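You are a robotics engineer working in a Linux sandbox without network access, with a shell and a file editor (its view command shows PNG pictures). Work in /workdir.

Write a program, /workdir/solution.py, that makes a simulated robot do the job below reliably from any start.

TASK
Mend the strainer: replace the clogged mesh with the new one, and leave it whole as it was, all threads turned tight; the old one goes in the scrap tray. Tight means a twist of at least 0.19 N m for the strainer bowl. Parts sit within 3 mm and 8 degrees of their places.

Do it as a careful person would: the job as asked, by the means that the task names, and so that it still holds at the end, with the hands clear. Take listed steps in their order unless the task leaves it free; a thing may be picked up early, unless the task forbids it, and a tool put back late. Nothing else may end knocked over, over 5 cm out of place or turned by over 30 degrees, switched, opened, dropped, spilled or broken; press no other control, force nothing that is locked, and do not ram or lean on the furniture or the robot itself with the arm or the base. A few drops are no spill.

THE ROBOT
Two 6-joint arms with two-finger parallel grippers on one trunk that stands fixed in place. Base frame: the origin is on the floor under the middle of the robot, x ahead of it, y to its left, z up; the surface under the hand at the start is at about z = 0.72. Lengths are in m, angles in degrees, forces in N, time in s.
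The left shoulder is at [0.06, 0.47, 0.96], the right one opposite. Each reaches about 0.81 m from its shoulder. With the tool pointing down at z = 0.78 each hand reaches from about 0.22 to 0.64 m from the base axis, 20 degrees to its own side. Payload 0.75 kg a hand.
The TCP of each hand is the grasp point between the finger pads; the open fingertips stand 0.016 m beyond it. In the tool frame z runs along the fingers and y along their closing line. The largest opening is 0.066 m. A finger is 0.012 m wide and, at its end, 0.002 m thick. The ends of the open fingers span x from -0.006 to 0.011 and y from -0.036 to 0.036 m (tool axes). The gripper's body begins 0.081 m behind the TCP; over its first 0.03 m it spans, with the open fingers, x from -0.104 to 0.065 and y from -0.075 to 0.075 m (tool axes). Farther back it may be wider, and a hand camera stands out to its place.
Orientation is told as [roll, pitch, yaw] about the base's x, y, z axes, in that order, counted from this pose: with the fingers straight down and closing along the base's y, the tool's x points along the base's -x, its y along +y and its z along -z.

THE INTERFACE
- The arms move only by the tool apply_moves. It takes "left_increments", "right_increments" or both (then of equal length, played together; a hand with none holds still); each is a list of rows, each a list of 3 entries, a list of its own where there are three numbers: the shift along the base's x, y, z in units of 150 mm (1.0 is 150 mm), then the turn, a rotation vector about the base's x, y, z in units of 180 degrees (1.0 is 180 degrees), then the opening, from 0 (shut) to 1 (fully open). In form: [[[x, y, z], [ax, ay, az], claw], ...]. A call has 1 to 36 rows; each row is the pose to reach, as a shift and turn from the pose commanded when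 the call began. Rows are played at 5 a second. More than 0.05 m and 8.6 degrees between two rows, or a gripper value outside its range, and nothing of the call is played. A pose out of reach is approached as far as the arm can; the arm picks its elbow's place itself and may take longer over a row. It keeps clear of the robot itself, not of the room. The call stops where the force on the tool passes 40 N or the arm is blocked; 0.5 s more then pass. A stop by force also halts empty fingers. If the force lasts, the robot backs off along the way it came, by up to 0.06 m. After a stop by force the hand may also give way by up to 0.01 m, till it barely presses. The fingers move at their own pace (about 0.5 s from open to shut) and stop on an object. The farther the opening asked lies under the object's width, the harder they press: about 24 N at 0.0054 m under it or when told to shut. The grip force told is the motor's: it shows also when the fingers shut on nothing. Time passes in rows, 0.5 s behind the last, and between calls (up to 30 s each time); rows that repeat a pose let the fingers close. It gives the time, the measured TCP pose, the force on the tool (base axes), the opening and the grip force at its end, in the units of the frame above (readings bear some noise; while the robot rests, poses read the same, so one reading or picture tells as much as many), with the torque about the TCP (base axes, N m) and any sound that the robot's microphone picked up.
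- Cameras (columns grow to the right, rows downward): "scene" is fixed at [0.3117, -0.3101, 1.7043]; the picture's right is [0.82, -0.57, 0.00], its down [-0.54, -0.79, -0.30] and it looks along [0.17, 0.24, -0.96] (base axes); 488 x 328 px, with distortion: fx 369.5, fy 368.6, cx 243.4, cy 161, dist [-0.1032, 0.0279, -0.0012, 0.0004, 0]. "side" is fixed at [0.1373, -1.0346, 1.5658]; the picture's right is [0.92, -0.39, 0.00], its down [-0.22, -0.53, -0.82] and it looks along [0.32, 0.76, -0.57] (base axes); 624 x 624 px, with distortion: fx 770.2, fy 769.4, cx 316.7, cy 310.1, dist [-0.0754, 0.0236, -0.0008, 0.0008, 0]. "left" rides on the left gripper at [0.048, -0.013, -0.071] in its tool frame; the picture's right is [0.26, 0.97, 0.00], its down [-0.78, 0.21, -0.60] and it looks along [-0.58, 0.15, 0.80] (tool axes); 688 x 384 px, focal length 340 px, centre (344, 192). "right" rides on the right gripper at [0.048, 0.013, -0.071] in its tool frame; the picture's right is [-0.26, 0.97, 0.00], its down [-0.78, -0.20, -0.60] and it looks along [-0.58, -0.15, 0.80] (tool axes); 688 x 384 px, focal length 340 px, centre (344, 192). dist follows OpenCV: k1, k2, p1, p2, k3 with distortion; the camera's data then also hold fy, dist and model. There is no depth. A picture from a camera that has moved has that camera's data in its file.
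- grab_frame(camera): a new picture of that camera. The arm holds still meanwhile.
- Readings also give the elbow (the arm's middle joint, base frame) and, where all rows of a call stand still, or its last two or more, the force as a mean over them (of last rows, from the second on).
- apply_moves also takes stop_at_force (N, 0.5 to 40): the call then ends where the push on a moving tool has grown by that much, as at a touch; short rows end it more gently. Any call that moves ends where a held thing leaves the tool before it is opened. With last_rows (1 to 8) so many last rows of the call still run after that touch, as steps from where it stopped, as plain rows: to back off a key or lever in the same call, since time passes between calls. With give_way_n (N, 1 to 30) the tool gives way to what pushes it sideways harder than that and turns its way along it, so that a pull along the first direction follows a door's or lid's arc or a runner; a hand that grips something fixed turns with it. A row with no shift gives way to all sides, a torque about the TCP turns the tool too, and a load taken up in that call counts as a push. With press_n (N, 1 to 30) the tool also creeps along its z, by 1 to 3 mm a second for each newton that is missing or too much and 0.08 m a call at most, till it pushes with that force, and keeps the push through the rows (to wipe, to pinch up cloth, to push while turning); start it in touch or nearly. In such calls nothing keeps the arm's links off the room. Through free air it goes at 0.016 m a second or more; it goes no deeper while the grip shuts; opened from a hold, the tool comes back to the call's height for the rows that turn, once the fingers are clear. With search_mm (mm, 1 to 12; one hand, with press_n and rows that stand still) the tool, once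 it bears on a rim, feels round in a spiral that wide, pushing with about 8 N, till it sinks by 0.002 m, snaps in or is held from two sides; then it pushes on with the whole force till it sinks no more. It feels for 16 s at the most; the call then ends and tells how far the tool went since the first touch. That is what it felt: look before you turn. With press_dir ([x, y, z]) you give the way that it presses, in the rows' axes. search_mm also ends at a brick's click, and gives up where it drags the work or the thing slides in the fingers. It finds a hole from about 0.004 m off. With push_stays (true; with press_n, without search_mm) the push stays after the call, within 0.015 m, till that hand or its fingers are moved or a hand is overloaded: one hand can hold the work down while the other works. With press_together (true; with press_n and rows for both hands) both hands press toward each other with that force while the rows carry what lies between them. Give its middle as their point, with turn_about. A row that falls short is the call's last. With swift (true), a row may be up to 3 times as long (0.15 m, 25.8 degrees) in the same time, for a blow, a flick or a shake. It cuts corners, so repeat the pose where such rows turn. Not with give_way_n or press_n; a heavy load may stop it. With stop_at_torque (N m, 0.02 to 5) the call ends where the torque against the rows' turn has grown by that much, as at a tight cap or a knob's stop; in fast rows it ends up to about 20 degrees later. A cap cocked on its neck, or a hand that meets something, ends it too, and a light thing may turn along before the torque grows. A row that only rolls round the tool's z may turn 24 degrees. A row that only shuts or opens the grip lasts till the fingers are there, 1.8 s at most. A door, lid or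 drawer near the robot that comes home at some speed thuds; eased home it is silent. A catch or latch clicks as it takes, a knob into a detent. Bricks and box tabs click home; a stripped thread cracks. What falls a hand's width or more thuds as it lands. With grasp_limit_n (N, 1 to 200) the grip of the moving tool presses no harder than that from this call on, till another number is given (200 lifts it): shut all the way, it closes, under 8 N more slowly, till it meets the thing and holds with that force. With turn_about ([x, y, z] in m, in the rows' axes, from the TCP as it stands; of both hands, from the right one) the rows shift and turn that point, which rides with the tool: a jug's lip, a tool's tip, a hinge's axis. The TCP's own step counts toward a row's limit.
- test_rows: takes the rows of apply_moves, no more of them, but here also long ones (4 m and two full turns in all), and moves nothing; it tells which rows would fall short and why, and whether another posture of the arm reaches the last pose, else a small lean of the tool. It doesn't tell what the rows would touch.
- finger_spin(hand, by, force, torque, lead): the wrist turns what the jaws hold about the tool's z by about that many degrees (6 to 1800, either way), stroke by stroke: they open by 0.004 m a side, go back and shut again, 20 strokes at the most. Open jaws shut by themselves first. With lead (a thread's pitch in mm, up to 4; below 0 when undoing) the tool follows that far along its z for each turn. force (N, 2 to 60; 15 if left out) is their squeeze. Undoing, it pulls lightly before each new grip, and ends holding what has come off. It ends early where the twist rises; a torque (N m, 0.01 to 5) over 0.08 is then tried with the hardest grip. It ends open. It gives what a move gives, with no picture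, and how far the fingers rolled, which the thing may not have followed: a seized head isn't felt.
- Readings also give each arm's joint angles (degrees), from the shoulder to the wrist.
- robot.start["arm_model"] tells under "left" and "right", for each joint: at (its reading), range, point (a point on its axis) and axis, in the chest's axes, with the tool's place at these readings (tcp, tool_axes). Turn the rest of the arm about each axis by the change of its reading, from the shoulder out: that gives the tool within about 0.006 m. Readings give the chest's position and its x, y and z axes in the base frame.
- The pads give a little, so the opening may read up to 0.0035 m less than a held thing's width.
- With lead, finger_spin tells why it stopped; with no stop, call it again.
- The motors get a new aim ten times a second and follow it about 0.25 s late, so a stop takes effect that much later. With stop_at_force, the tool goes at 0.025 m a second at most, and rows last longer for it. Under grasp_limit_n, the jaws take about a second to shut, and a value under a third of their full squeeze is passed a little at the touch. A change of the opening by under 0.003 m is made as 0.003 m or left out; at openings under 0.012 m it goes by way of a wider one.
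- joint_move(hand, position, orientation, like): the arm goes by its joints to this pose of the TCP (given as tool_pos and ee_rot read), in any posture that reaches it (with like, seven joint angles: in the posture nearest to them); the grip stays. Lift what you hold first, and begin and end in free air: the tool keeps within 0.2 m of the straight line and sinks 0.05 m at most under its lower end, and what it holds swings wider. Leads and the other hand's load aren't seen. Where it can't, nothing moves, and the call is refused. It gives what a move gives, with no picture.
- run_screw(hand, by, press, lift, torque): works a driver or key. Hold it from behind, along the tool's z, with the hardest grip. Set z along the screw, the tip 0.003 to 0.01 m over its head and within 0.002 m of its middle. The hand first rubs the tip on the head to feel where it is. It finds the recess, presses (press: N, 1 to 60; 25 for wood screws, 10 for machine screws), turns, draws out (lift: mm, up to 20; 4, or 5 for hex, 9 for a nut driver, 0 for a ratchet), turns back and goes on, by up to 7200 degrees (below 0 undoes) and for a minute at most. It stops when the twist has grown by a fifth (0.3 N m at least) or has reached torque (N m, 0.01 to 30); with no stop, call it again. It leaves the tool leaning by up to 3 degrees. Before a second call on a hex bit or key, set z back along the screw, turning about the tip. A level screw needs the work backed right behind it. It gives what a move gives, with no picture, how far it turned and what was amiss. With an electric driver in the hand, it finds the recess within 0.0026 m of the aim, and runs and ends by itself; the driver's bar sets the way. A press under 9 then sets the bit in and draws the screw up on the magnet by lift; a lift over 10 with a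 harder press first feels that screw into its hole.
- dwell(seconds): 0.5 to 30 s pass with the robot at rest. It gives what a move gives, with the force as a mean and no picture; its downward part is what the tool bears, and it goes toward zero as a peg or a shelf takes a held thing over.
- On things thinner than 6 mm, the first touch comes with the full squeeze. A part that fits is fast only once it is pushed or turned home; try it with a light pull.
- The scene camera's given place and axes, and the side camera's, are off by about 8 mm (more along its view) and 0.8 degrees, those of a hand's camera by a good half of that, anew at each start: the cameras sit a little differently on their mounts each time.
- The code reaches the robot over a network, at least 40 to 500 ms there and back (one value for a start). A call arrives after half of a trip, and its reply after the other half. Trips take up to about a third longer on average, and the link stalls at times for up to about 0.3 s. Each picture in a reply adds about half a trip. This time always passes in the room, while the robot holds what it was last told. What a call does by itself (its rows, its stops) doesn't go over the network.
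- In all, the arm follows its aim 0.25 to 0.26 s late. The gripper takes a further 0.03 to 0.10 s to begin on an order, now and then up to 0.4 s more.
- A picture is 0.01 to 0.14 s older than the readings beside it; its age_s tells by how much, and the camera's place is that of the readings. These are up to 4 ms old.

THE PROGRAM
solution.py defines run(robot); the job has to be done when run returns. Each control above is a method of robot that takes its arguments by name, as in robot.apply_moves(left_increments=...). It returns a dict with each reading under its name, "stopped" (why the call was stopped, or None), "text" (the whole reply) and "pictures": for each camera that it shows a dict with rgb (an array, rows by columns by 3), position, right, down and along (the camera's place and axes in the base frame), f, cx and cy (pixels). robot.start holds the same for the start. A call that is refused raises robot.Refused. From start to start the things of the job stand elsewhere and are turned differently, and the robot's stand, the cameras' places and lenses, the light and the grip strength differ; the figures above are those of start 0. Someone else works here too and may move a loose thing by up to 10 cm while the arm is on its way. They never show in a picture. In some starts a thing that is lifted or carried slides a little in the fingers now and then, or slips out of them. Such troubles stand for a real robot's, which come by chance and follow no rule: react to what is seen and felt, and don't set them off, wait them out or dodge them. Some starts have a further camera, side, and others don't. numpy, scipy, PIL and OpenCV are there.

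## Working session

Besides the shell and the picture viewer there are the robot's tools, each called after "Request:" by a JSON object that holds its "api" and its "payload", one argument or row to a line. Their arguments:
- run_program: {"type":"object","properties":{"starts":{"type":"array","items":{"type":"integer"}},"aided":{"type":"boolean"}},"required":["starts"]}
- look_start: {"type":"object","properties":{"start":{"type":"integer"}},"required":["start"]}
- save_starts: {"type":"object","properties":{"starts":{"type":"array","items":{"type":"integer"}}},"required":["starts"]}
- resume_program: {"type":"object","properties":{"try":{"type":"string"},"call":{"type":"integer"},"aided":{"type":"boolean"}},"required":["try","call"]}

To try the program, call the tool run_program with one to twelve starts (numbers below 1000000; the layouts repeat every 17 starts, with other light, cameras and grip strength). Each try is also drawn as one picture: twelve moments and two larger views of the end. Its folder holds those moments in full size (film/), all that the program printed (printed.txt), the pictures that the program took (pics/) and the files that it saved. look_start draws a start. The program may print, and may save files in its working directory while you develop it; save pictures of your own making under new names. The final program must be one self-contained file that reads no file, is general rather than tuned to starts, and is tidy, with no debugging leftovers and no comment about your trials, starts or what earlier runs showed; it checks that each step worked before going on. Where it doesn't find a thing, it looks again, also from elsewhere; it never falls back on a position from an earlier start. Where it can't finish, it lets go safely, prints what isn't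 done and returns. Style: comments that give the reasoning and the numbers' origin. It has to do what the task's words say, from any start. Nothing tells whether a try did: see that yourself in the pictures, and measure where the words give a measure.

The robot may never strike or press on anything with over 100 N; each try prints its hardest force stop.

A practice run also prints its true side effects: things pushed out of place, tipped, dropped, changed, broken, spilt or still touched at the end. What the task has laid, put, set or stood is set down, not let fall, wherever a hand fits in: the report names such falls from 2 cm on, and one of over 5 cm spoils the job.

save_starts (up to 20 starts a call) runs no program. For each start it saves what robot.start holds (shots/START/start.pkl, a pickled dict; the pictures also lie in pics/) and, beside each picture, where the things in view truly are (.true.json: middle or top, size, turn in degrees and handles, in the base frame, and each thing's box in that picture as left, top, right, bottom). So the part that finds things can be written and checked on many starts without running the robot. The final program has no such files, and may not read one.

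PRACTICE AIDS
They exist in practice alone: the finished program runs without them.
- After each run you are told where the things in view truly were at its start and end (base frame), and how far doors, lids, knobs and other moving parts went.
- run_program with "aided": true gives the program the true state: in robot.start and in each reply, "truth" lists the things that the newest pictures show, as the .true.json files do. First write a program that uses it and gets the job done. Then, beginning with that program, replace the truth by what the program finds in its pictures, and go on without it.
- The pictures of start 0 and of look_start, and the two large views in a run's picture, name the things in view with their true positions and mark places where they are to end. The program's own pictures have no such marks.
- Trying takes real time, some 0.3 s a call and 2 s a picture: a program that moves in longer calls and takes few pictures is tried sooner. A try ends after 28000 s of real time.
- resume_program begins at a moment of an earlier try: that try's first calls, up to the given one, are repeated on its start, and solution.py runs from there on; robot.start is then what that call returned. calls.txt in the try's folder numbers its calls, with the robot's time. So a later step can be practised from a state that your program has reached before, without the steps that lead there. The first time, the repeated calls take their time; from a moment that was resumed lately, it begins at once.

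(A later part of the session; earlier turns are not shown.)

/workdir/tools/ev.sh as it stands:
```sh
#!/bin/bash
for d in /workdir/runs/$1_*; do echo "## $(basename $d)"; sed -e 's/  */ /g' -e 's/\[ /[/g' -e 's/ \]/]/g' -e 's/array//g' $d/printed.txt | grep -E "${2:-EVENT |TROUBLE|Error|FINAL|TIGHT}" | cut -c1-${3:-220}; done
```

```bash
cd /workdir; tools/ev.sh 035 'INJECT|Trying|Giving|CRASH|SLID|NONE|tilt [1-9-][0-9]* spot|FOUND|THREAD -1|STOP|END' 150
```

```text
## 035_start238
 FOUND new mesh at [-49.8 206.2 763.4] tilt 0 err [0.2 -0.8 -1.6] truetilt 0
INJECT drop plug bring [-47.8 -98.8 790.2]
Trying again: the plug slipped out of the fingers.
 FOUND plug at [-52.3 -107.9 744.1] tilt 0 err [-0.3 -0.9 0.1] truetilt 0
INJECT drop new mesh bring [-2.1 -0.0 812.8]
 feel new mesh SLID 36.6 share 0.93 at [0.7 -8.4 813.0] tilt 12 err [0.7 -7.4 -3.0] truetilt 0
Trying again: the new mesh hangs askew over the strainer.
INJECT drop new mesh bring [2.3 -13.9 796.9]
 go c229 t646 move [-57.3 -106.7 760.0] miss [15.0 31.5 74.9] F [-0.5 1.6 3.6] w 0.0653 st 0.460 lag [-0.3 -0.0 0.2] STOP stopped in row 12 (right han
Trying again: stopped in row 12 (right hand): the force on the tool passed its limit at 40 N (the readings are from after the stop); the commanded pos
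INJECT drop plug bring [-23.8 -44.6 857.6]
Trying again: the plug slipped out of the fingers.
Giving up: the plug is nowhere to be seen. Not done: put the plug back; screw the bowl back on tight; see that the clogged mesh is still in the tray; 
END cpu 67 calls 307 views 75
## 035_start239
 FOUND new mesh at [-7.3 150.5 762.9] tilt 0 err [0.7 -1.5 -2.1] truetilt 0
INJECT drop plug take [0.7 0.8 867.7]
Trying again: the plug slipped out of the fingers.
INJECT drop new mesh bring [-6.7 150.8 768.2]
Trying again: the new mesh slipped out of the fingers.
 FOUND new mesh at [31.1 117.2 743.9] tilt 91 err [0.1 -0.8 -3.1] truetilt 90
PLAN new mesh NONE
Giving up: no hand gets at the new mesh where it is. Not done: put the new mesh in; put the plug back; screw the bowl back on tight; see that the clog
END cpu 11 calls 195 views 39
## 035_start240
 FOUND new mesh at [90.4 164.6 763.9] tilt 0 err [0.4 -1.4 -1.1] truetilt 0
THREAD -1 (np.True_, np.True_) turned 1079
END cpu 12 calls 344 views 68
## 035_start241
 FOUND new mesh at [82.0 260.7 764.6] tilt 0 err [-0.0 -0.3 -0.4] truetilt 0
INJECT drop new mesh take [85.6 261.6 753.5]
 feel new mesh SLID 20.4 share 0.69 at [85.3 262.4 765.9] tilt 0 err [-0.7 -0.6 0.9] truetilt 0
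Trying again: the new mesh has slid in the fingers.
INJECT drop plug take [102.1 -114.5 756.9]
Trying again: the plug slipped out of the fingers.
 FOUND plug at [100.1 -112.3 746.4] tilt 0 err [-0.9 0.7 2.4] truetilt 0
INJECT drop bowl bring [-2.1 -133.7 792.8]
Trying again: the bowl slipped out of the fingers.
 FOUND bowl at [-4.8 -134.4 779.7] tilt 0 err [-1.8 0.6 3.7] truetilt 0
INJECT drop bowl bring [0.6 -126.9 771.8]
Trying again: the bowl slipped out of the fingers.
 FOUND bowl at [-4.1 -108.4 778.3] tilt 0 err [-1.1 0.6 2.3] truetilt 0
Trying again: the bowl did not stay as it was put.
Trying again: the bowl is not where it was.
 feel bowl SLID 7.1 share 0.42 at [1.6 1.9 926.6] tilt 10 err [-5.4 0.9 -2.4] truetilt 10
Trying again: the bowl hangs askew over the strainer.
Trying again: the bowl hangs askew over the strainer.
 feel bowl SLID 6.8 share 0.41 at [-7.9 -0.3 856.4] tilt 6 err [-0.9 2.7 2.4] truetilt 5
THREAD -1 (np.True_, np.True_) turned 1095
END cpu 30 calls 545 views 111
## 035_start248
 FOUND new mesh at [83.9 241.7 764.3] tilt 0 err [-0.1 -0.3 -0.7] truetilt 0
INJECT slide bowl 26
 feel bowl SLID 24.7 share 0.72 at [-1.9 -3.4 896.4] tilt 1 err [-0.9 -3.4 -0.6] truetilt 0
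INJECT drop bowl take [3.7 142.9 759.2]
 feel bowl SLID 27.4 share 0.74 at [4.4 143.4 776.1] tilt 1 err [0.4 -0.6 -0.9] truetilt 0
Trying again: the bowl has slid in the fingers.
INJECT drop bowl bring [4.9 145.0 779.6]
Trying again: the bowl slipped out of the fingers.
 FOUND bowl at [1.2 143.7 780.0] tilt 0 err [-1.8 -1.3 4.0] truetilt 0
THREAD -1 (np.True_, np.True_) turned 1075
END cpu 20 calls 387 views 75
## 035_start250
 FOUND new mesh at [53.9 147.5 763.4] tilt 0 err [0.9 -1.5 -1.6] truetilt 0
 go c147 t415 move [-1.0 -134.7 859.2] miss [-1.3 0.6 -2.1] F [1.6 1.4 1.0] w 0.0 st 0.471 lag [-0.1 -0.8 0.5] STOP stopped in row 20 (right hand): th
Trying again: the bowl slipped out of the fingers.
 FOUND bowl at [1.3 -124.2 777.5] tilt 0 err [-1.7 0.8 1.5] truetilt 0
INJECT drop plug bring [-16.5 -44.3 857.6]
Trying again: the plug slipped out of the fingers.
Giving up: the plug is nowhere to be seen. Not done: take the plug off; put the clogged mesh in the scrap tray; put the new mesh in; put the plug back
END cpu 69 calls 221 views 59
```

```bash
cd /workdir; sed -e 's/  */ /g' runs/035_start238/printed.txt | grep -B14 -A8 'c229 ' | cut -c1-190
```

```text
 go c212 t583 move [-4.4 6.3 868.0] miss [-0.7 0.4 -1.1] F [-1.6 0.8 -1.1] w 0.0274 st 0.570 lag [-0.0 -1.8 -0.2] 
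INJECT drop new mesh bring [2.3 -13.9 796.9]
 go c215 t589 move [-5.2 6.5 865.3] miss [0.0 1.4 -0.6] F [-7.5 7.4 -0.8] w 0.0 st 0.570 lag [0.1 -1.7 -0.2] 
 go c217 t594 move [-5.0 7.4 906.6] miss [-1.1 0.4 -2.1] F [-3.0 1.2 -1.9] w 0.066 st 0.574 lag [0.0 -1.9 -0.1] 
 go c219 t607 move [-205.4 579.8 992.6] miss [-0.7 -0.9 -1.7] F [0.8 -0.7 -1.9] w 0.066 st 0.341 lag [0.0 -0.7 -0.4] 
 go c221 t618 move [-41.9 -29.0 911.8] miss [0.9 -2.1 -0.1] F [1.4 0.9 -0.3] w 0.0658 st 0.467 lag [0.0 -1.4 -0.5] 
look#49 c222 survey right 196/203 ok chg [0.1 -1.0 -1.5] stand [-0.6 -0.4] true [0.0 0.0] -90.0
 go c223 t623 move [-93.0 -140.4 911.8] miss [0.9 -0.9 3.5] F [-1.8 -0.9 -0.9] w 0.0658 st 0.365 lag [0.0 -0.7 -0.5] 
look#50 c224 survey right 120/126 ok chg [0.1 -0.1 -0.2] stand [-0.7 -0.4] true [0.0 0.0] -90.0
 track plug True 1.0 at [-52.4 -107.6 743.5] tilt 0 err [-0.4 -0.6 -0.5] truetilt 0
PLAN plug right lean 12 roll 125 tilt 0 spot [-0.7 -0.4 840.0]
 go c227 t643 move [-56.9 -106.4 784.1] miss [11.4 25.3 50.8] F [-4.1 5.6 33.4] w 0.0643 st 0.463 lag [-1.5 3.9 1.0] 
look#51 c228 approach right 120/122 ok chg [0.1 0.6 1.0] stand [-0.7 -0.5] true [0.0 0.0] -90.0
 track plug True 0.52 at [-52.9 -107.9 743.3] tilt 0 err [-0.9 -0.9 -0.7] truetilt 0
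 go c229 t646 move [-57.3 -106.7 760.0] miss [15.0 31.5 74.9] F [-0.5 1.6 3.6] w 0.0653 st 0.460 lag [-0.3 -0.0 0.2] STOP stopped in row 12 (right hand): the force on the tool passed its lim
Trying again: stopped in row 12 (right hand): the force on the tool passed its limit at 40 N (the readings are from after the stop); the commanded pose is now the measured one.
 go c231 t651 move [-42.6 -75.6 875.1] miss [3.4 3.8 11.3] F [1.5 1.5 -1.6] w 0.0658 st 0.475 lag [-0.1 -0.6 0.5] 
 go c235 t671 move [-93.5 -140.5 911.8] miss [-0.7 0.6 0.6] F [0.1 0.5 -0.1] w 0.0658 st 0.365 lag [-0.1 -0.9 -0.6] 
look#52 c236 survey right 111/116 ok chg [0.1 -0.1 -0.1] stand [-0.6 -0.7] true [0.0 0.0] -90.0
 track plug True 1.0 at [-52.4 -108.1 744.1] tilt 0 err [-0.4 -1.1 0.1] truetilt 0
PLAN plug right lean 30 roll 119 tilt 0 spot [-0.6 -0.7 840.0]
 go c239 t689 move [-58.8 -106.3 783.5] miss [-0.6 -0.5 -2.7] F [-0.3 0.8 -1.2] w 0.0658 st 0.429 lag [-0.1 -1.5 -0.3] 
look#53 c240 approach right 49/56 ok chg [0.6 -0.4 -0.1] stand [-0.7 -0.3] true [0.0 0.0] -90.0
```

```bash
cd /workdir; sed -e 's/  */ /g' runs/035_start241/printed.txt | awk '/FOUND bowl at \[-4.1/{n++} n' | grep -vE 'settle|look#' | head -62 | cut -c1-150
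```

```text
 FOUND bowl at [-4.1 -108.4 778.3] tilt 0 err [-1.1 0.6 2.3] truetilt 0
PLAN bowl right lean 0 roll -130 tilt 0 spot [-0.3 0.5 792.5]
 go c310 t921 move [-4.4 -111.4 850.5] miss [-5.2 3.8 -3.6] F [-3.9 -2.6 -3.0] w 0.0659 st 0.426 lag [1.0 -1.1 0.2] 
 track bowl True 0.79 at [-2.5 -106.8 777.0] tilt 0 err [0.5 2.2 1.0] truetilt 0
 go c312 t926 move [-2.8 -109.8 792.8] miss [-4.4 1.0 -2.6] F [-5.0 -3.3 -1.2] w 0.0659 st 0.422 lag [1.2 -1.0 0.1] 
 go c313 t928 move [-2.8 -109.8 792.8] miss [-5.4 0.8 -2.7] F [-1.7 -2.2 -1.4] w 0.0659 st 0.422 lag [1.2 -1.1 0.1] 
 go c314 t930 move [-2.8 -109.8 792.8] miss [-6.0 0.3 -2.2] F [1.9 2.1 -0.6] w 0.0659 st 0.422 lag [1.1 -1.1 0.1] 
 go c315 t933 move [-2.8 -109.8 792.8] miss [-5.7 0.6 -1.1] F [-3.0 -2.1 -1.2] w 0.0659 st 0.422 lag [1.1 -1.1 0.1] 
 go c316 t935 move [-2.8 -109.8 792.8] miss [-5.7 0.5 0.7] F [-4.1 -2.7 -0.8] w 0.0659 st 0.422 lag [1.2 -1.0 0.1] 
 shut 0.0481
 go c318 t939 move [-8.5 -109.0 808.2] miss [-4.2 1.9 0.9] F [5.2 2.4 0.0] w 0.0481 st 0.423 lag [1.2 -1.2 0.7] 
 go c319 t943 move [-8.5 -109.0 859.2] miss [-4.4 2.1 0.9] F [4.6 4.1 -0.9] w 0.0481 st 0.432 lag [1.2 -1.2 0.7] 
 feel bowl slid 4.0 share 0.54 at [-13.1 -105.5 841.2] tilt 3 err [-0.1 1.5 -2.8] truetilt 0
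 go c321 t946 move [-13.0 -107.0 888.3] miss [-4.1 1.2 0.4] F [5.4 3.6 0.3] w 0.0481 st 0.441 lag [1.2 -1.2 0.7] 
 go c322 t950 move [-7.6 -60.0 935.6] miss [-5.9 2.2 -2.5] F [6.2 4.4 0.1] w 0.0481 st 0.483 lag [1.1 -1.6 0.7] 
 feel bowl slid 2.0 share 0.58 at [-12.9 -55.5 916.2] tilt 3 err [1.1 2.5 0.2] truetilt 0
 go c324 t955 move [-1.6 -2.2 947.2] miss [-5.5 1.3 -1.8] F [3.7 4.3 0.3] w 0.0481 st 0.521 lag [1.1 -1.8 1.0] 
 feel bowl slid 1.5 share 0.59 at [-7.4 2.5 929.2] tilt 1 err [-0.4 3.5 0.2] truetilt 1
 go c326 t958 move [-1.9 -2.6 945.2] miss [-7.6 0.5 -0.7] F [0.4 0.3 0.2] w 0.0481 st 0.522 lag [0.9 -1.5 0.5] 
 go c327 t960 move [-1.9 -2.6 945.2] miss [-4.0 0.7 2.0] F [4.9 4.5 1.4] w 0.0481 st 0.522 lag [1.2 -1.7 0.9] 
 go c328 t962 move [-1.9 -2.6 945.2] miss [-6.8 -0.3 0.6] F [0.4 -0.1 -1.7] w 0.0481 st 0.522 lag [1.1 -1.8 0.8] 
 go c329 t964 move [-1.9 -2.6 945.2] miss [-6.7 -0.2 0.1] F [4.1 4.0 0.5] w 0.0481 st 0.522 lag [1.0 -1.8 0.8] 
 go c330 t970 move [-1.9 -2.6 863.1] miss [-6.1 -0.4 1.6] F [1.8 0.8 -1.6] w 0.0478 st 0.499 lag [1.0 -1.4 0.5] 
 feel bowl slid 4.5 share 0.43 at [-6.5 -1.1 848.3] tilt 4 err [0.5 2.9 -2.7] truetilt 3
 go c332 t973 move [-1.9 -2.8 860.8] miss [-5.9 -1.9 0.1] F [3.9 3.3 -0.1] w 0.0478 st 0.489 lag [1.1 -1.4 0.6] 
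 go c333 t975 move [-1.9 -2.8 860.8] miss [-5.8 -0.7 -0.7] F [5.4 3.7 -0.2] w 0.0478 st 0.489 lag [1.0 -1.6 0.6] 
 go c334 t978 move [-1.9 -2.8 860.8] miss [-5.7 -0.5 0.3] F [2.3 1.8 -1.4] w 0.0478 st 0.489 lag [1.0 -1.6 0.5] 
 go c335 t980 move [-1.9 -2.8 860.8] miss [-5.9 -0.2 0.4] F [0.4 0.4 -1.2] w 0.0478 st 0.489 lag [1.0 -1.5 0.5] 
 go c336 t984 move [-1.9 -2.8 842.8] miss [-3.9 1.4 13.0] F [-1.2 -1.8 8.6] w 0.0478 st 0.485 lag [1.0 -0.2 0.8] 
 feel bowl slid 0.0 share 0.38 at [-4.6 2.1 840.0] tilt 1 err [0.4 3.1 -2.0] truetilt 1
 go c338 t986 move [-2.0 -2.8 850.3] miss [-4.7 1.1 5.3] F [-0.2 -0.9 0.8] w 0.0478 st 0.486 lag [0.9 -0.9 0.6] 
 go c340 t992 move [-7.0 -1.4 910.1] miss [-6.0 0.2 -1.0] F [5.7 5.3 0.9] w 0.0659 st 0.500 lag [1.0 -1.7 0.7] 
 track bowl False 0.21 at [-0.5 0.6 836.7] tilt 0 err [8.5 2.6 -1.3] truetilt 9
Trying again: the bowl did not stay as it was put.
 go c343 t997 move [-13.2 -1.7 949.1] miss [-5.9 -0.4 2.1] F [-1.5 -1.3 -1.5] w 0.0659 st 0.513 lag [1.0 -1.4 0.6] 
 go c344 t1002 move [-35.7 -37.7 920.2] miss [-5.9 -0.5 3.3] F [1.8 1.7 0.0] w 0.0659 st 0.373 lag [1.5 -0.7 -0.1] 
 track bowl False 0.18 at [-0.8 0.2 836.7] tilt 0 err [8.2 2.2 -1.3] truetilt 9
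PLAN bowl right lean 0 roll -100 tilt 0 spot [-0.8 0.2 792.5]
 go c346 t1009 move [-5.6 -2.8 911.2] miss [-7.1 0.9 2.3] F [-4.9 -5.9 -2.1] w 0.0659 st 0.508 lag [0.8 -1.5 1.0] 
 track bowl False 0.32 at [-7.3 0.5 839.0] tilt 0 err [1.7 2.5 1.0] truetilt 9
Trying again: the bowl is not where it was.
 go c349 t1014 move [-13.5 -1.7 955.1] miss [-4.0 -1.3 1.7] F [-0.8 -0.7 -1.4] w 0.0659 st 0.524 lag [0.8 -1.8 1.2] 
 go c350 t1020 move [-42.2 -38.1 920.2] miss [-5.7 -0.2 2.5] F [2.9 2.1 -0.6] w 0.0659 st 0.368 lag [1.3 -0.8 0.1] 
 track bowl False 0.19 at [-7.3 0.6 839.0] tilt 0 err [1.7 2.6 1.0] truetilt 9
 search bowl merit 0.39 at [-126.2 124.1 744.4] tilt 92 err [-117.2 126.1 -93.6] truetilt 9
 go c352 t1026 move [8.6 78.6 920.2] miss [-8.9 1.3 0.5] F [0.7 0.9 0.6] w 0.0659 st 0.481 lag [1.0 -1.1 -0.4] 
 track bowl True 0.35 at [-14.2 1.5 839.0] tilt 0 err [-5.2 3.5 1.0] truetilt 9
PLAN bowl right lean 0 roll 100 tilt 0 spot [-0.7 1.0 792.5]
 go c354 t1029 move [-0.5 79.4 929.0] miss [-5.6 2.2 4.7] F [1.8 2.1 0.6] w 0.0659 st 0.481 lag [1.1 -1.0 -0.0] 
 go c357 t1048 move [-16.7 3.2 911.2] miss [-5.0 1.7 0.2] F [-0.8 -1.8 -0.3] w 0.0659 st 0.506 lag [0.3 0.0 -2.0] 
 track bowl True 0.55 at [-15.4 -1.7 836.6] tilt 0 err [-6.4 0.3 -1.4] truetilt 9
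 go c359 t1052 move [-17.8 -0.0 852.4] miss [-4.3 1.4 0.2] F [-1.5 -1.6 -0.9] w 0.0659 st 0.489 lag [0.2 0.1 -2.2] 
 go c360 t1054 move [-17.8 -0.0 852.4] miss [-3.1 -0.4 -1.7] F [0.0 0.7 -0.8] w 0.0659 st 0.489 lag [0.2 -0.0 -2.1] 
 go c361 t1057 move [-17.8 -0.0 852.4] miss [-2.5 0.7 -0.8] F [-1.5 -0.8 -1.6] w 0.0659 st 0.489 lag [0.2 0.2 -2.2] 
 go c362 t1059 move [-17.8 -0.0 852.4] miss [-0.1 -0.1 -2.6] F [1.3 1.3 -0.6] w 0.0659 st 0.489 lag [0.4 -0.2 -1.8] 
 go c363 t1061 move [-17.8 -0.0 852.4] miss [1.0 -0.0 -1.8] F [-3.1 -2.8 -0.7] w 0.0659 st 0.489 lag [0.3 -0.1 -1.8] 
 shut 0.0502
 go c365 t1066 move [-16.2 0.9 865.0] miss [1.6 1.5 -1.0] F [3.1 3.1 -0.3] w 0.0502 st 0.490 lag [0.3 0.0 -1.9] 
 go c366 t1070 move [-16.2 0.9 940.7] miss [1.5 1.9 -1.3] F [-1.3 0.3 -2.5] w 0.0502 st 0.511 lag [0.3 0.1 -2.0] 
 feel bowl slid 0.0 share 0.26 at [-12.0 -0.2 924.2] tilt 3 err [-4.0 0.8 -2.8] truetilt 11
 go c368 t1072 move [-15.1 1.0 945.7] miss [2.4 1.6 -2.3] F [4.9 4.5 1.0] w 0.0502 st 0.511 lag [0.4 -0.1 -1.7] 
 go c369 t1075 move [-15.1 1.0 945.7] miss [3.1 3.0 -0.6] F [3.3 4.4 0.6] w 0.0502 st 0.511 lag [0.3 0.0 -1.6] 
```

```bash
cd /workdir; ls; wc -l src/*; cat tools/build.sh; cat solution.py; ls runs | tail -20
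```

```text
old
pics
runs
shots
solution.py
src
start0
tools
view
   80 src/a_geom.py
  196 src/b_cam.py
  105 src/c_kit.py
  215 src/c_parts.py
  125 src/c_room.py
  311 src/d_arm.py
  642 src/e_job.py
 1674 total
#!/bin/bash
cat /workdir/src/[a-y]_*.py > /workdir/tools/prog.py
import sys; sys.path.insert(0,'/workdir/tools')
from x_drop import make
run=make(.12,.15,4)
030_start212
030_start213
030_start214
030_start216
031_start209
032_start209
033_start222
033_start228
033_start231
033_start234
034_start163
034_start209
034_start238
034_start247
035_start238
035_start239
035_start240
035_start241
035_start248
035_start250
```

```bash
cd /workdir; cat src/a_geom.py src/b_cam.py src/c_kit.py
```

```text
import cv2
import numpy as np
from scipy.spatial import ConvexHull
from scipy.spatial.transform import Rotation

UP = np.array([0.0, 0.0, 1.0])


class Trouble(Exception):
    """A step did not work and cannot be made good."""


# ---------------------------------------------------------------- poses (4 x 4 matrices)

def frame(position=(0, 0, 0), axes=np.eye(3)):
    pose = np.eye(4)
    pose[:3, :3], pose[:3, 3] = axes, position
    return pose


def rotation(vector):
    return cv2.Rodrigues(np.asarray(vector, float))[0]


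def rotvec(axes):
    return Rotation.from_matrix(axes).as_rotvec()


def twist(step):
    """The pose that six numbers stand for: a shift and a rotation vector."""
    return frame(step[:3], rotation(step[3:6]))


def nudged(pose, step):
    """The pose shifted, and turned about its own origin, along the outer axes."""
    return frame(pose[:3, 3] + step[:3], rotation(step[3:6]) @ pose[:3, :3])


def shifted(pose, shift):
    return frame(pose[:3, 3] + shift, pose[:3, :3])


def turned(pose, vector, pivot):
    """The pose turned by a rotation vector about a point."""
    return frame(pivot, rotation(vector)) @ shifted(pose, -pivot)


def gap(start, end):
    """The step with which nudged() leads from start to end."""
    return np.r_[end[:3, 3] - start[:3, 3], rotvec(end[:3, :3] @ start[:3, :3].T)]


def apply(pose, points):
    return np.asarray(points, float) @ pose[:3, :3].T + pose[:3, 3]


def unit(vectors):
    return vectors / (np.linalg.norm(vectors, axis=-1, keepdims=True) + 1e-12)


def angle_between(a, b):
    return np.degrees(np.arccos(np.clip(unit(a) @ unit(b), -1, 1)))


def wrapped(degrees):
    return (degrees + 180) % 360 - 180


def slopes(function, x, step=1e-5):
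    """Jacobian by forward differences."""
    base = function(x)
    return np.stack([(function(x + step * e) - base) / step for e in np.eye(len(x))], -1)


def tool_axes(heading, lean=0.0, roll=0.0):
    """Fingers down, then rolled, then leaning forward by `lean` toward `heading` (degrees)."""
    turn = Rotation.from_euler("zyz", [roll, -lean, heading], degrees=True).as_matrix()
    return turn @ np.diag([-1.0, 1.0, -1.0])


# ---------------------------------------------------------------- pictures

class View:
    """A picture with its camera's pose (columns: right, down, along)."""

    def __init__(self, picture, pose=None, wood=np.float32([180, 150, 112])):
        self.picture = picture
        self.image = picture["rgb"].astype(np.float32)
        self.focal = np.array([picture["f"], picture.get("fy", picture["f"])], float)
        self.centre = np.array([picture["cx"], picture["cy"]], float)
        self.distortion = np.array(picture.get("dist", np.zeros(5)), float)
        self.pose = self.given_pose(picture) if pose is None else pose
        self.wood = wood
        self.hidden = np.zeros(self.image.shape[:2], bool)

    @staticmethod
    def given_pose(picture):
        axes = np.array([picture["right"], picture["down"], picture["along"]], float).T
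        return frame(picture["position"], Rotation.from_matrix(axes).as_matrix())

    def project(self, points, pose=None):
        """Pixels of the points; those behind the camera or far aside land outside the picture."""
        pose = self.pose if pose is None else pose
        local = (np.asarray(points, float) - pose[:3, 3]) @ pose[:3, :3]
        flat = local[..., :2] / np.maximum(local[..., 2:], 1e-3)
        if self.distortion.any():
            k1, k2, p1, p2, k3 = self.distortion
            x, y = flat[..., 0], flat[..., 1]
            r2 = np.minimum(x * x + y * y, 1.2)
            gain = 1 + r2 * (k1 + r2 * (k2 + r2 * k3))
            flat = np.stack([x * gain + 2 * p1 * x * y + p2 * (r2 + 2 * x * x),
                             y * gain + 2 * p2 * x * y + p1 * (r2 + 2 * y * y)], -1)
        return flat * self.focal + self.centre

    def ray(self, pixels):
        flat = (np.asarray(pixels, float) - self.centre) / self.focal
        if self.distortion.any():
            flat = cv2.undistortPoints(flat.reshape(-1, 1, 2), np.eye(3), self.distortion).reshape(flat.shape)
        return unit(np.concatenate([flat, np.ones(flat.shape[:-1] + (1,))], -1) @ self.pose[:3, :3].T)

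    def on_level(self, pixels, z):
        ray, eye = self.ray(pixels), self.pose[:3, 3]
        return eye + ray * (z - eye[2]) / ray[..., 2:]

    def contains(self, pixels, margin=4):
        height, width = self.image.shape[:2]
        return ((pixels > margin) & (pixels < [width - 1 - margin, height - 1 - margin])).all(-1)

    def normals(self, points, tangents, pose=None):
        """Outward normals in the picture of an outline that runs counter-clockwise as it is seen."""
        along = unit(self.project(points + 1e-4 * tangents, pose) - self.project(points, pose))
        return along[:, ::-1] * [-1, 1]

    def colours(self, rgb):
        return np.log((rgb + 10) / (self.wood + 10))

    def answers(self, judge):
        """For 16 ways that an edge may face: how well one within 2 px of each pixel suits the judge."""
        log = self.colours(cv2.GaussianBlur(self.image, (0, 0), 0.8))
        right, down = cv2.Sobel(log, -1, 1, 0), cv2.Sobel(log, -1, 0, 1)
        slope = (right ** 2 + down ** 2).sum(2) + 1e-3
        answers = []
        for turn in np.arange(16) * np.pi / 8:
            x, y = float(np.cos(turn)), float(np.sin(turn))
            inner, outer = (cv2.warpAffine(log, np.array([[1, 0, k * x], [0, 1, k * y]]), log.shape[1::-1]) for k in (2, -2))
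            square = np.clip((((x * right + y * down) ** 2).sum(2) / slope - 0.6) / 0.25, 0, 1)
            answers.append(cv2.dilate(np.minimum(judge(inner, outer), 0.7) * square / 0.7, np.ones((5, 5))))
        return np.array(answers)

    def hide(self, solids, margin=4):
        """Leave out the pixels that these convex solids (each a cloud of points) cover."""
        mask = np.zeros(self.image.shape[:2], np.uint8)
        for solid in solids:
            solid = solid[(solid - self.pose[:3, 3]) @ self.pose[:3, 2] > 0.004]
            if len(solid):
                hull = cv2.convexHull(np.clip(self.project(solid), -2e4, 2e4).round().astype(np.int32))
                cv2.fillConvexPoly(mask, hull, 1)
        self.hidden = cv2.dilate(mask, np.ones((2 * margin + 1,) * 2, np.uint8)) > 0

    def shows(self, pixels):
        at = np.clip(pixels.round(), 0, np.array(self.hidden.shape[::-1]) - 1).astype(int)
        return self.contains(pixels) & ~self.hidden[at[..., 1], at[..., 0]]


def sample(image, pixels):
    grid = pixels.reshape(len(pixels), -1, 2).astype(np.float32)
    values = cv2.remap(image, grid[..., 0], grid[..., 1], cv2.INTER_LINEAR, borderMode=cv2.BORDER_REPLICATE)
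    return values.reshape(pixels.shape[:-1] + image.shape[2:])


# A judge rates from 0 to 1 whether the colours inside and outside of a line make the edge that
# it stands for. Colours are logarithms, less those of the board's wood, so that neither
# exposure nor colour cast shows in them.

def step_judge(step):
    """For an edge that is known by the ratio of its two colours."""
    hue, size = unit(np.array(step, np.float32)), np.linalg.norm(step)

    def judge(inner, outer):
        along = (inner - outer) @ hue
        aside = np.linalg.norm(inner - outer - along[..., None] * hue, axis=-1)
        share = np.clip(along / size, 1e-6, None)
        return np.minimum(share, share ** -1.5) * np.exp(-0.5 * (aside / (0.08 + 0.15 * np.abs(along))) ** 2)
    return judge


def colour_gap(colours, colour, spread):
    """Their squared distance from a colour (brightness, red less green, blue less green)."""
    red, green, blue = np.moveaxis(colours, -1, 0)
    return sum(((seen - middle) / unit) ** 2 for seen, middle, unit in zip((green, red - green, blue - green), colour, spread))


def likeness(colours, colour, spread):
    return np.exp(-0.125 * colour_gap(colours, colour, spread) ** 2)


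class Profiles:
    """How well each place along the normals, up to `reach` px either way, suits its edge."""

    def __init__(self, view, pixels, normals, judges, reach):
        self.reach = int(reach)
        span = np.arange(-self.reach - 4, self.reach + 5)
        across = np.arange(-2, 3)[:, None] * (normals[:, ::-1] * [1, -1])[:, None, None]
        line = pixels[:, None] + span[:, None] * normals[:, None]
        self.rgb = sample(view.image, line[:, :, None] + across).mean(2)
        log = view.colours(self.rgb)
        inner, outer = (log[:, 1:-7] + log[:, 2:-6] + log[:, 3:-5]) / 3, (log[:, 5:-3] + log[:, 6:-2] + log[:, 7:-1]) / 3
        self.steps, self.score = inner - outer, np.zeros(inner.shape[:2], np.float32)
        for judge in set(judges):
            self.score[judges == judge] = judge(inner[judges == judge], outer[judges == judge])
        self.score *= view.contains(line[:, 4:-4], 3)

    def likeliest(self, jacobian, stiffness, x):
        """The change of x that puts most edges in place, by a random search that narrows down."""
        random, pool = np.random.default_rng(0), np.zeros((1, len(x)))
        rows, slack = np.arange(len(jacobian)), self.reach / 3
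        while slack > 1:
            width = 2 * int(slack / 2) + 1
            soft = cv2.blur(cv2.dilate(np.minimum(self.score, 0.7), np.ones((1, width))), (width, 1))
            spread = np.linalg.inv(stiffness + jacobian.T @ jacobian / (len(rows) * 2 * slack ** 2))
            trials = np.vstack([pool, pool[random.integers(len(pool), size=1500)]
                                + random.normal(size=(1500, len(x))) @ np.linalg.cholesky(spread).T])
            at = np.clip(np.round(trials @ jacobian.T).astype(int) + self.reach, 0, 2 * self.reach)
            merit = soft[rows, at].mean(1) - 0.002 * (((x + trials) @ stiffness) * (x + trials)).sum(1)
            pool, slack = trials[np.argsort(-merit)[:50]], slack / 1.5
        return pool[0]

    def edges(self):
        """The offset (px) of the best edge on each normal, and its quality from 0 to 1."""
        span = np.arange(-self.reach, self.reach + 1)
        best = (self.score * np.exp(-0.5 * (span / (self.reach + 1)) ** 2)).argmax(1)
        rows, near = np.arange(len(best)), np.arange(-2, 3)
        # The fraction of a pixel comes from the centroid of the steepest part of the slope.
        slope = np.clip(-np.einsum("ntc,nc->nt", np.gradient(self.rgb, axis=1), self.steps[rows, best]), 0, None)
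        peak = best + near[slope[rows[:, None], best[:, None] + 4 + near].argmax(1)]
        mass = slope[rows[:, None], peak[:, None] + 4 + near]
        mass = np.clip(mass - 0.35 * mass[:, 2:3], 0, None) + 1e-9
        return peak - self.reach + mass @ near / mass.sum(1), self.score[rows, best]


class EdgeFit:
    """Fits the parameters x of a model to a picture's edges, under a Gaussian prior about 0.

    model(x) gives the edges that can be seen at x: a function from the parameters to their
    pixels, their outward normals and their judges. They are sought 3.5 times as far as the
    prior leaves them in doubt, and count as good to `grain` pixels. `good` tells which
    of them were found in the end.
    """

    def __init__(self, view, model, prior, grain=1.0):
        prior = np.diag(np.square(prior)) if np.ndim(prior) == 1 else prior
        stiffness = np.linalg.inv(prior)
        self.x, self.covariance, reach, rounds = np.zeros(len(prior)), prior, None, 3
        while rounds:
            pixels, normals, judges = model(self.x)
            self.normals, self.judges, self.good = normals, judges, np.zeros(len(judges), bool)
            if len(judges) < 8:
                return
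            jacobian = slopes(lambda y: (pixels(y) * normals).sum(1) / grain, self.x)
            if reach is None:
                reach = min(120, 3.5 * np.sqrt(np.percentile(((jacobian @ prior) * jacobian).sum(1), 90)))
            profiles = Profiles(view, pixels(self.x), grain * normals, judges, max(reach, 3))
            if reach > 4:
                self.x, reach = self.x + profiles.likeliest(jacobian, stiffness, self.x), reach / 4
                continue
            offset, quality = profiles.edges()
            trust, change = np.clip((quality - 0.15) / 0.35, 0, 1), np.zeros(len(prior))
            for scale in (3, 2, 1.5, 1, 1):
                weight = trust / (1 + ((jacobian @ change - offset) / scale) ** 2) ** 2
                information = jacobian.T @ (jacobian * weight[:, None]) + stiffness
                change = np.linalg.solve(information, jacobian.T @ (weight * offset) - stiffness @ self.x)
            self.debug = pixels(self.x + change), weight
            self.x, self.covariance = self.x + change, np.linalg.inv(information)
            self.good, rounds = weight > 0.25, rounds - 1


# ---------------------------------------------------------------- the kit
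# The kit frame has its origin under the strainer's axis, z as in the base frame and the
# board's long side along y. Sizes (m) were measured on the kit and in pictures of it.

TABLE_Z, BOARD_Z, PLATE_Z, NECK_Z = 0.72, 0.732, 0.744, 0.798
TRAY_Z, TRAY_RIM_Z = 0.736, 0.757
BOARD = (0.04, 0.0, 0.15, 0.37)                 # middle x, y; half sizes x, y
PLATE = (0.0, 0.0, 0.0596, 0.0848)
LABEL = (-0.0501, 0.0, 0.00684, 0.0554)
TRAY = (0.0, 0.0, 0.06, 0.07)
TABLE = (0.035, -0.04, 0.185, 0.48)             # from its front edge to the card and the next kit

# Colours beside the wood's (see colour_gap), with how far they spread in light and shade.
WOOD = (0.0, 0.0, 0.0), (0.7, 0.12, 0.14)
SLATE = (-0.4, -0.25, 0.35), (0.6, 0.12, 0.1)
RED = (-0.8, 0.76, 0.16), (0.7, 0.25, 0.25)

WOOD_TO_TABLE, WOOD_TO_SHADE = step_judge((0.58, 0.39, 0.27)), step_judge((0.82, 0.72, 0.67))
PLATE_TO_WOOD, LABEL_TO_PLATE = step_judge((-0.52, -0.33, -0.08)), step_judge((0.72, 0.62, 0.53))
FINGER_TO_REST = step_judge((-1.2, -1.1, -0.95))


def rectangle(shape, eye, counts):
    """Points along a level rectangle, their tangents, and whether their side faces the eye."""
    x, y, half_x, half_y = shape
    corners = np.array([[-1, -1], [1, -1], [1, 1], [-1, 1], [-1, -1]]) * [half_x, half_y] + [x, y]
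    points, tangents, facing = [], [], []
    for i in range(4):
        side, count = corners[i + 1] - corners[i], counts[i % 2]
        points += list(corners[i] + np.outer((np.arange(count) + 0.5) / count, side))
        tangents += [np.r_[unit(side), 0]] * count
        facing += [(eye[:2] - corners[i]) @ [side[1], -side[0]] > 0] * count
    return np.array(points), np.array(tangents), np.array(facing)


def level_pose(x, y, yaw):
    return frame([x, y, 0], rotation(UP * yaw))


def board_edges(eye):
    """The board's edges as seen from the eye: points, tangents and judges."""
    points, tangents, facing = rectangle(BOARD, eye, (40, 100))
    return (np.c_[points, np.full(len(points), BOARD_Z)], tangents,
            np.where(facing, WOOD_TO_SHADE, WOOD_TO_TABLE))


def stand_edges(eye):
    """The same for the stand's plate and its label, in the stand's own frame."""
    plate, plate_along, facing = rectangle(PLATE, eye, (30, 42))
    label, label_along, _ = rectangle(LABEL, eye, (4, 28))
    # Where a side of the plate shows, it is that side's foot that meets the wood.
    heights = np.r_[np.where(facing, BOARD_Z, PLATE_Z), np.full(len(label), PLATE_Z + 0.0003)]
    return (np.c_[np.vstack([plate, label]), heights], np.vstack([plate_along, label_along]),
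            np.repeat([PLATE_TO_WOOD, LABEL_TO_PLATE], [len(plate), len(label)]))


def ring(radius, z, count=24):
    turn = np.arange(count) * 2 * np.pi / count
    return np.c_[radius * np.cos(turn), radius * np.sin(turn), np.full(count, z)]


def cylinder(radius, bottom, top):
    return np.vstack([ring(radius, z) for z in np.linspace(bottom, top, int((top - bottom) / 0.015) + 2)])


def box(*spans):
    return np.stack(np.meshgrid(*spans), -1).reshape(-1, 3)


def body_solids():
    """The strainer's brass body: its pipe along y and its upright neck."""
    return [cylinder(0.019, -0.084, 0.084)[:, [0, 2, 1]] + UP * 0.765, cylinder(0.028, PLATE_Z, NECK_Z)]


def finger_corners(opening, side):
    """The corners of a finger's outline as the hand camera sees it, in the tool frame."""
    corners = np.array([[-0.01734, 0.00431, -0.0293], [-0.00141, 0, 0.0157], [0.00831, 0, 0.0157],
                        [0.00831, 0.00235, 0.0157], [0.01662, 0.01885, -0.0243]])
    return (corners + [0, opening / 2, 0]) * [1, side, 1]


def finger_edges(opening):
    points, tangents = [], []
    for side in (1, -1):
        corners = finger_corners(opening, side)
        for first, count, margin in ((0, 30, 0.03), (1, 12, 0.12), (3, 30, 0.03)):
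            edge = corners[first + 1] - corners[first]
            points += list(corners[first] + np.outer(np.linspace(margin, 1 - margin, count), edge))
            tangents += [-side * edge] * count
    return np.array(points), np.array(tangents)


def finger_solids(opening):
    """Hulls that hold each finger as far back as the camera sees it."""
    hull = np.array([[-0.002, 0, 0.016], [0.009, 0, 0.016], [0.009, 0.003, 0.016], [-0.029, 0.007, -0.06],
                     [0.025, 0.007, -0.06], [0.025, 0.035, -0.06], [-0.029, 0.035, -0.06]])
    return [(hull + [0, opening / 2, 0]) * [1, side, 1] for side in (1, -1)]


def hand_solids(opening):
    """The fingers, the gripper's body as the robot's data give it, and the camera's housing."""
    return finger_solids(opening) + [box((-0.104, 0.065), (-0.075, 0.075), (-0.2, -0.081)),
                                     box((0.03, 0.068), (-0.03, 0.03), (-0.09, -0.059))]
```

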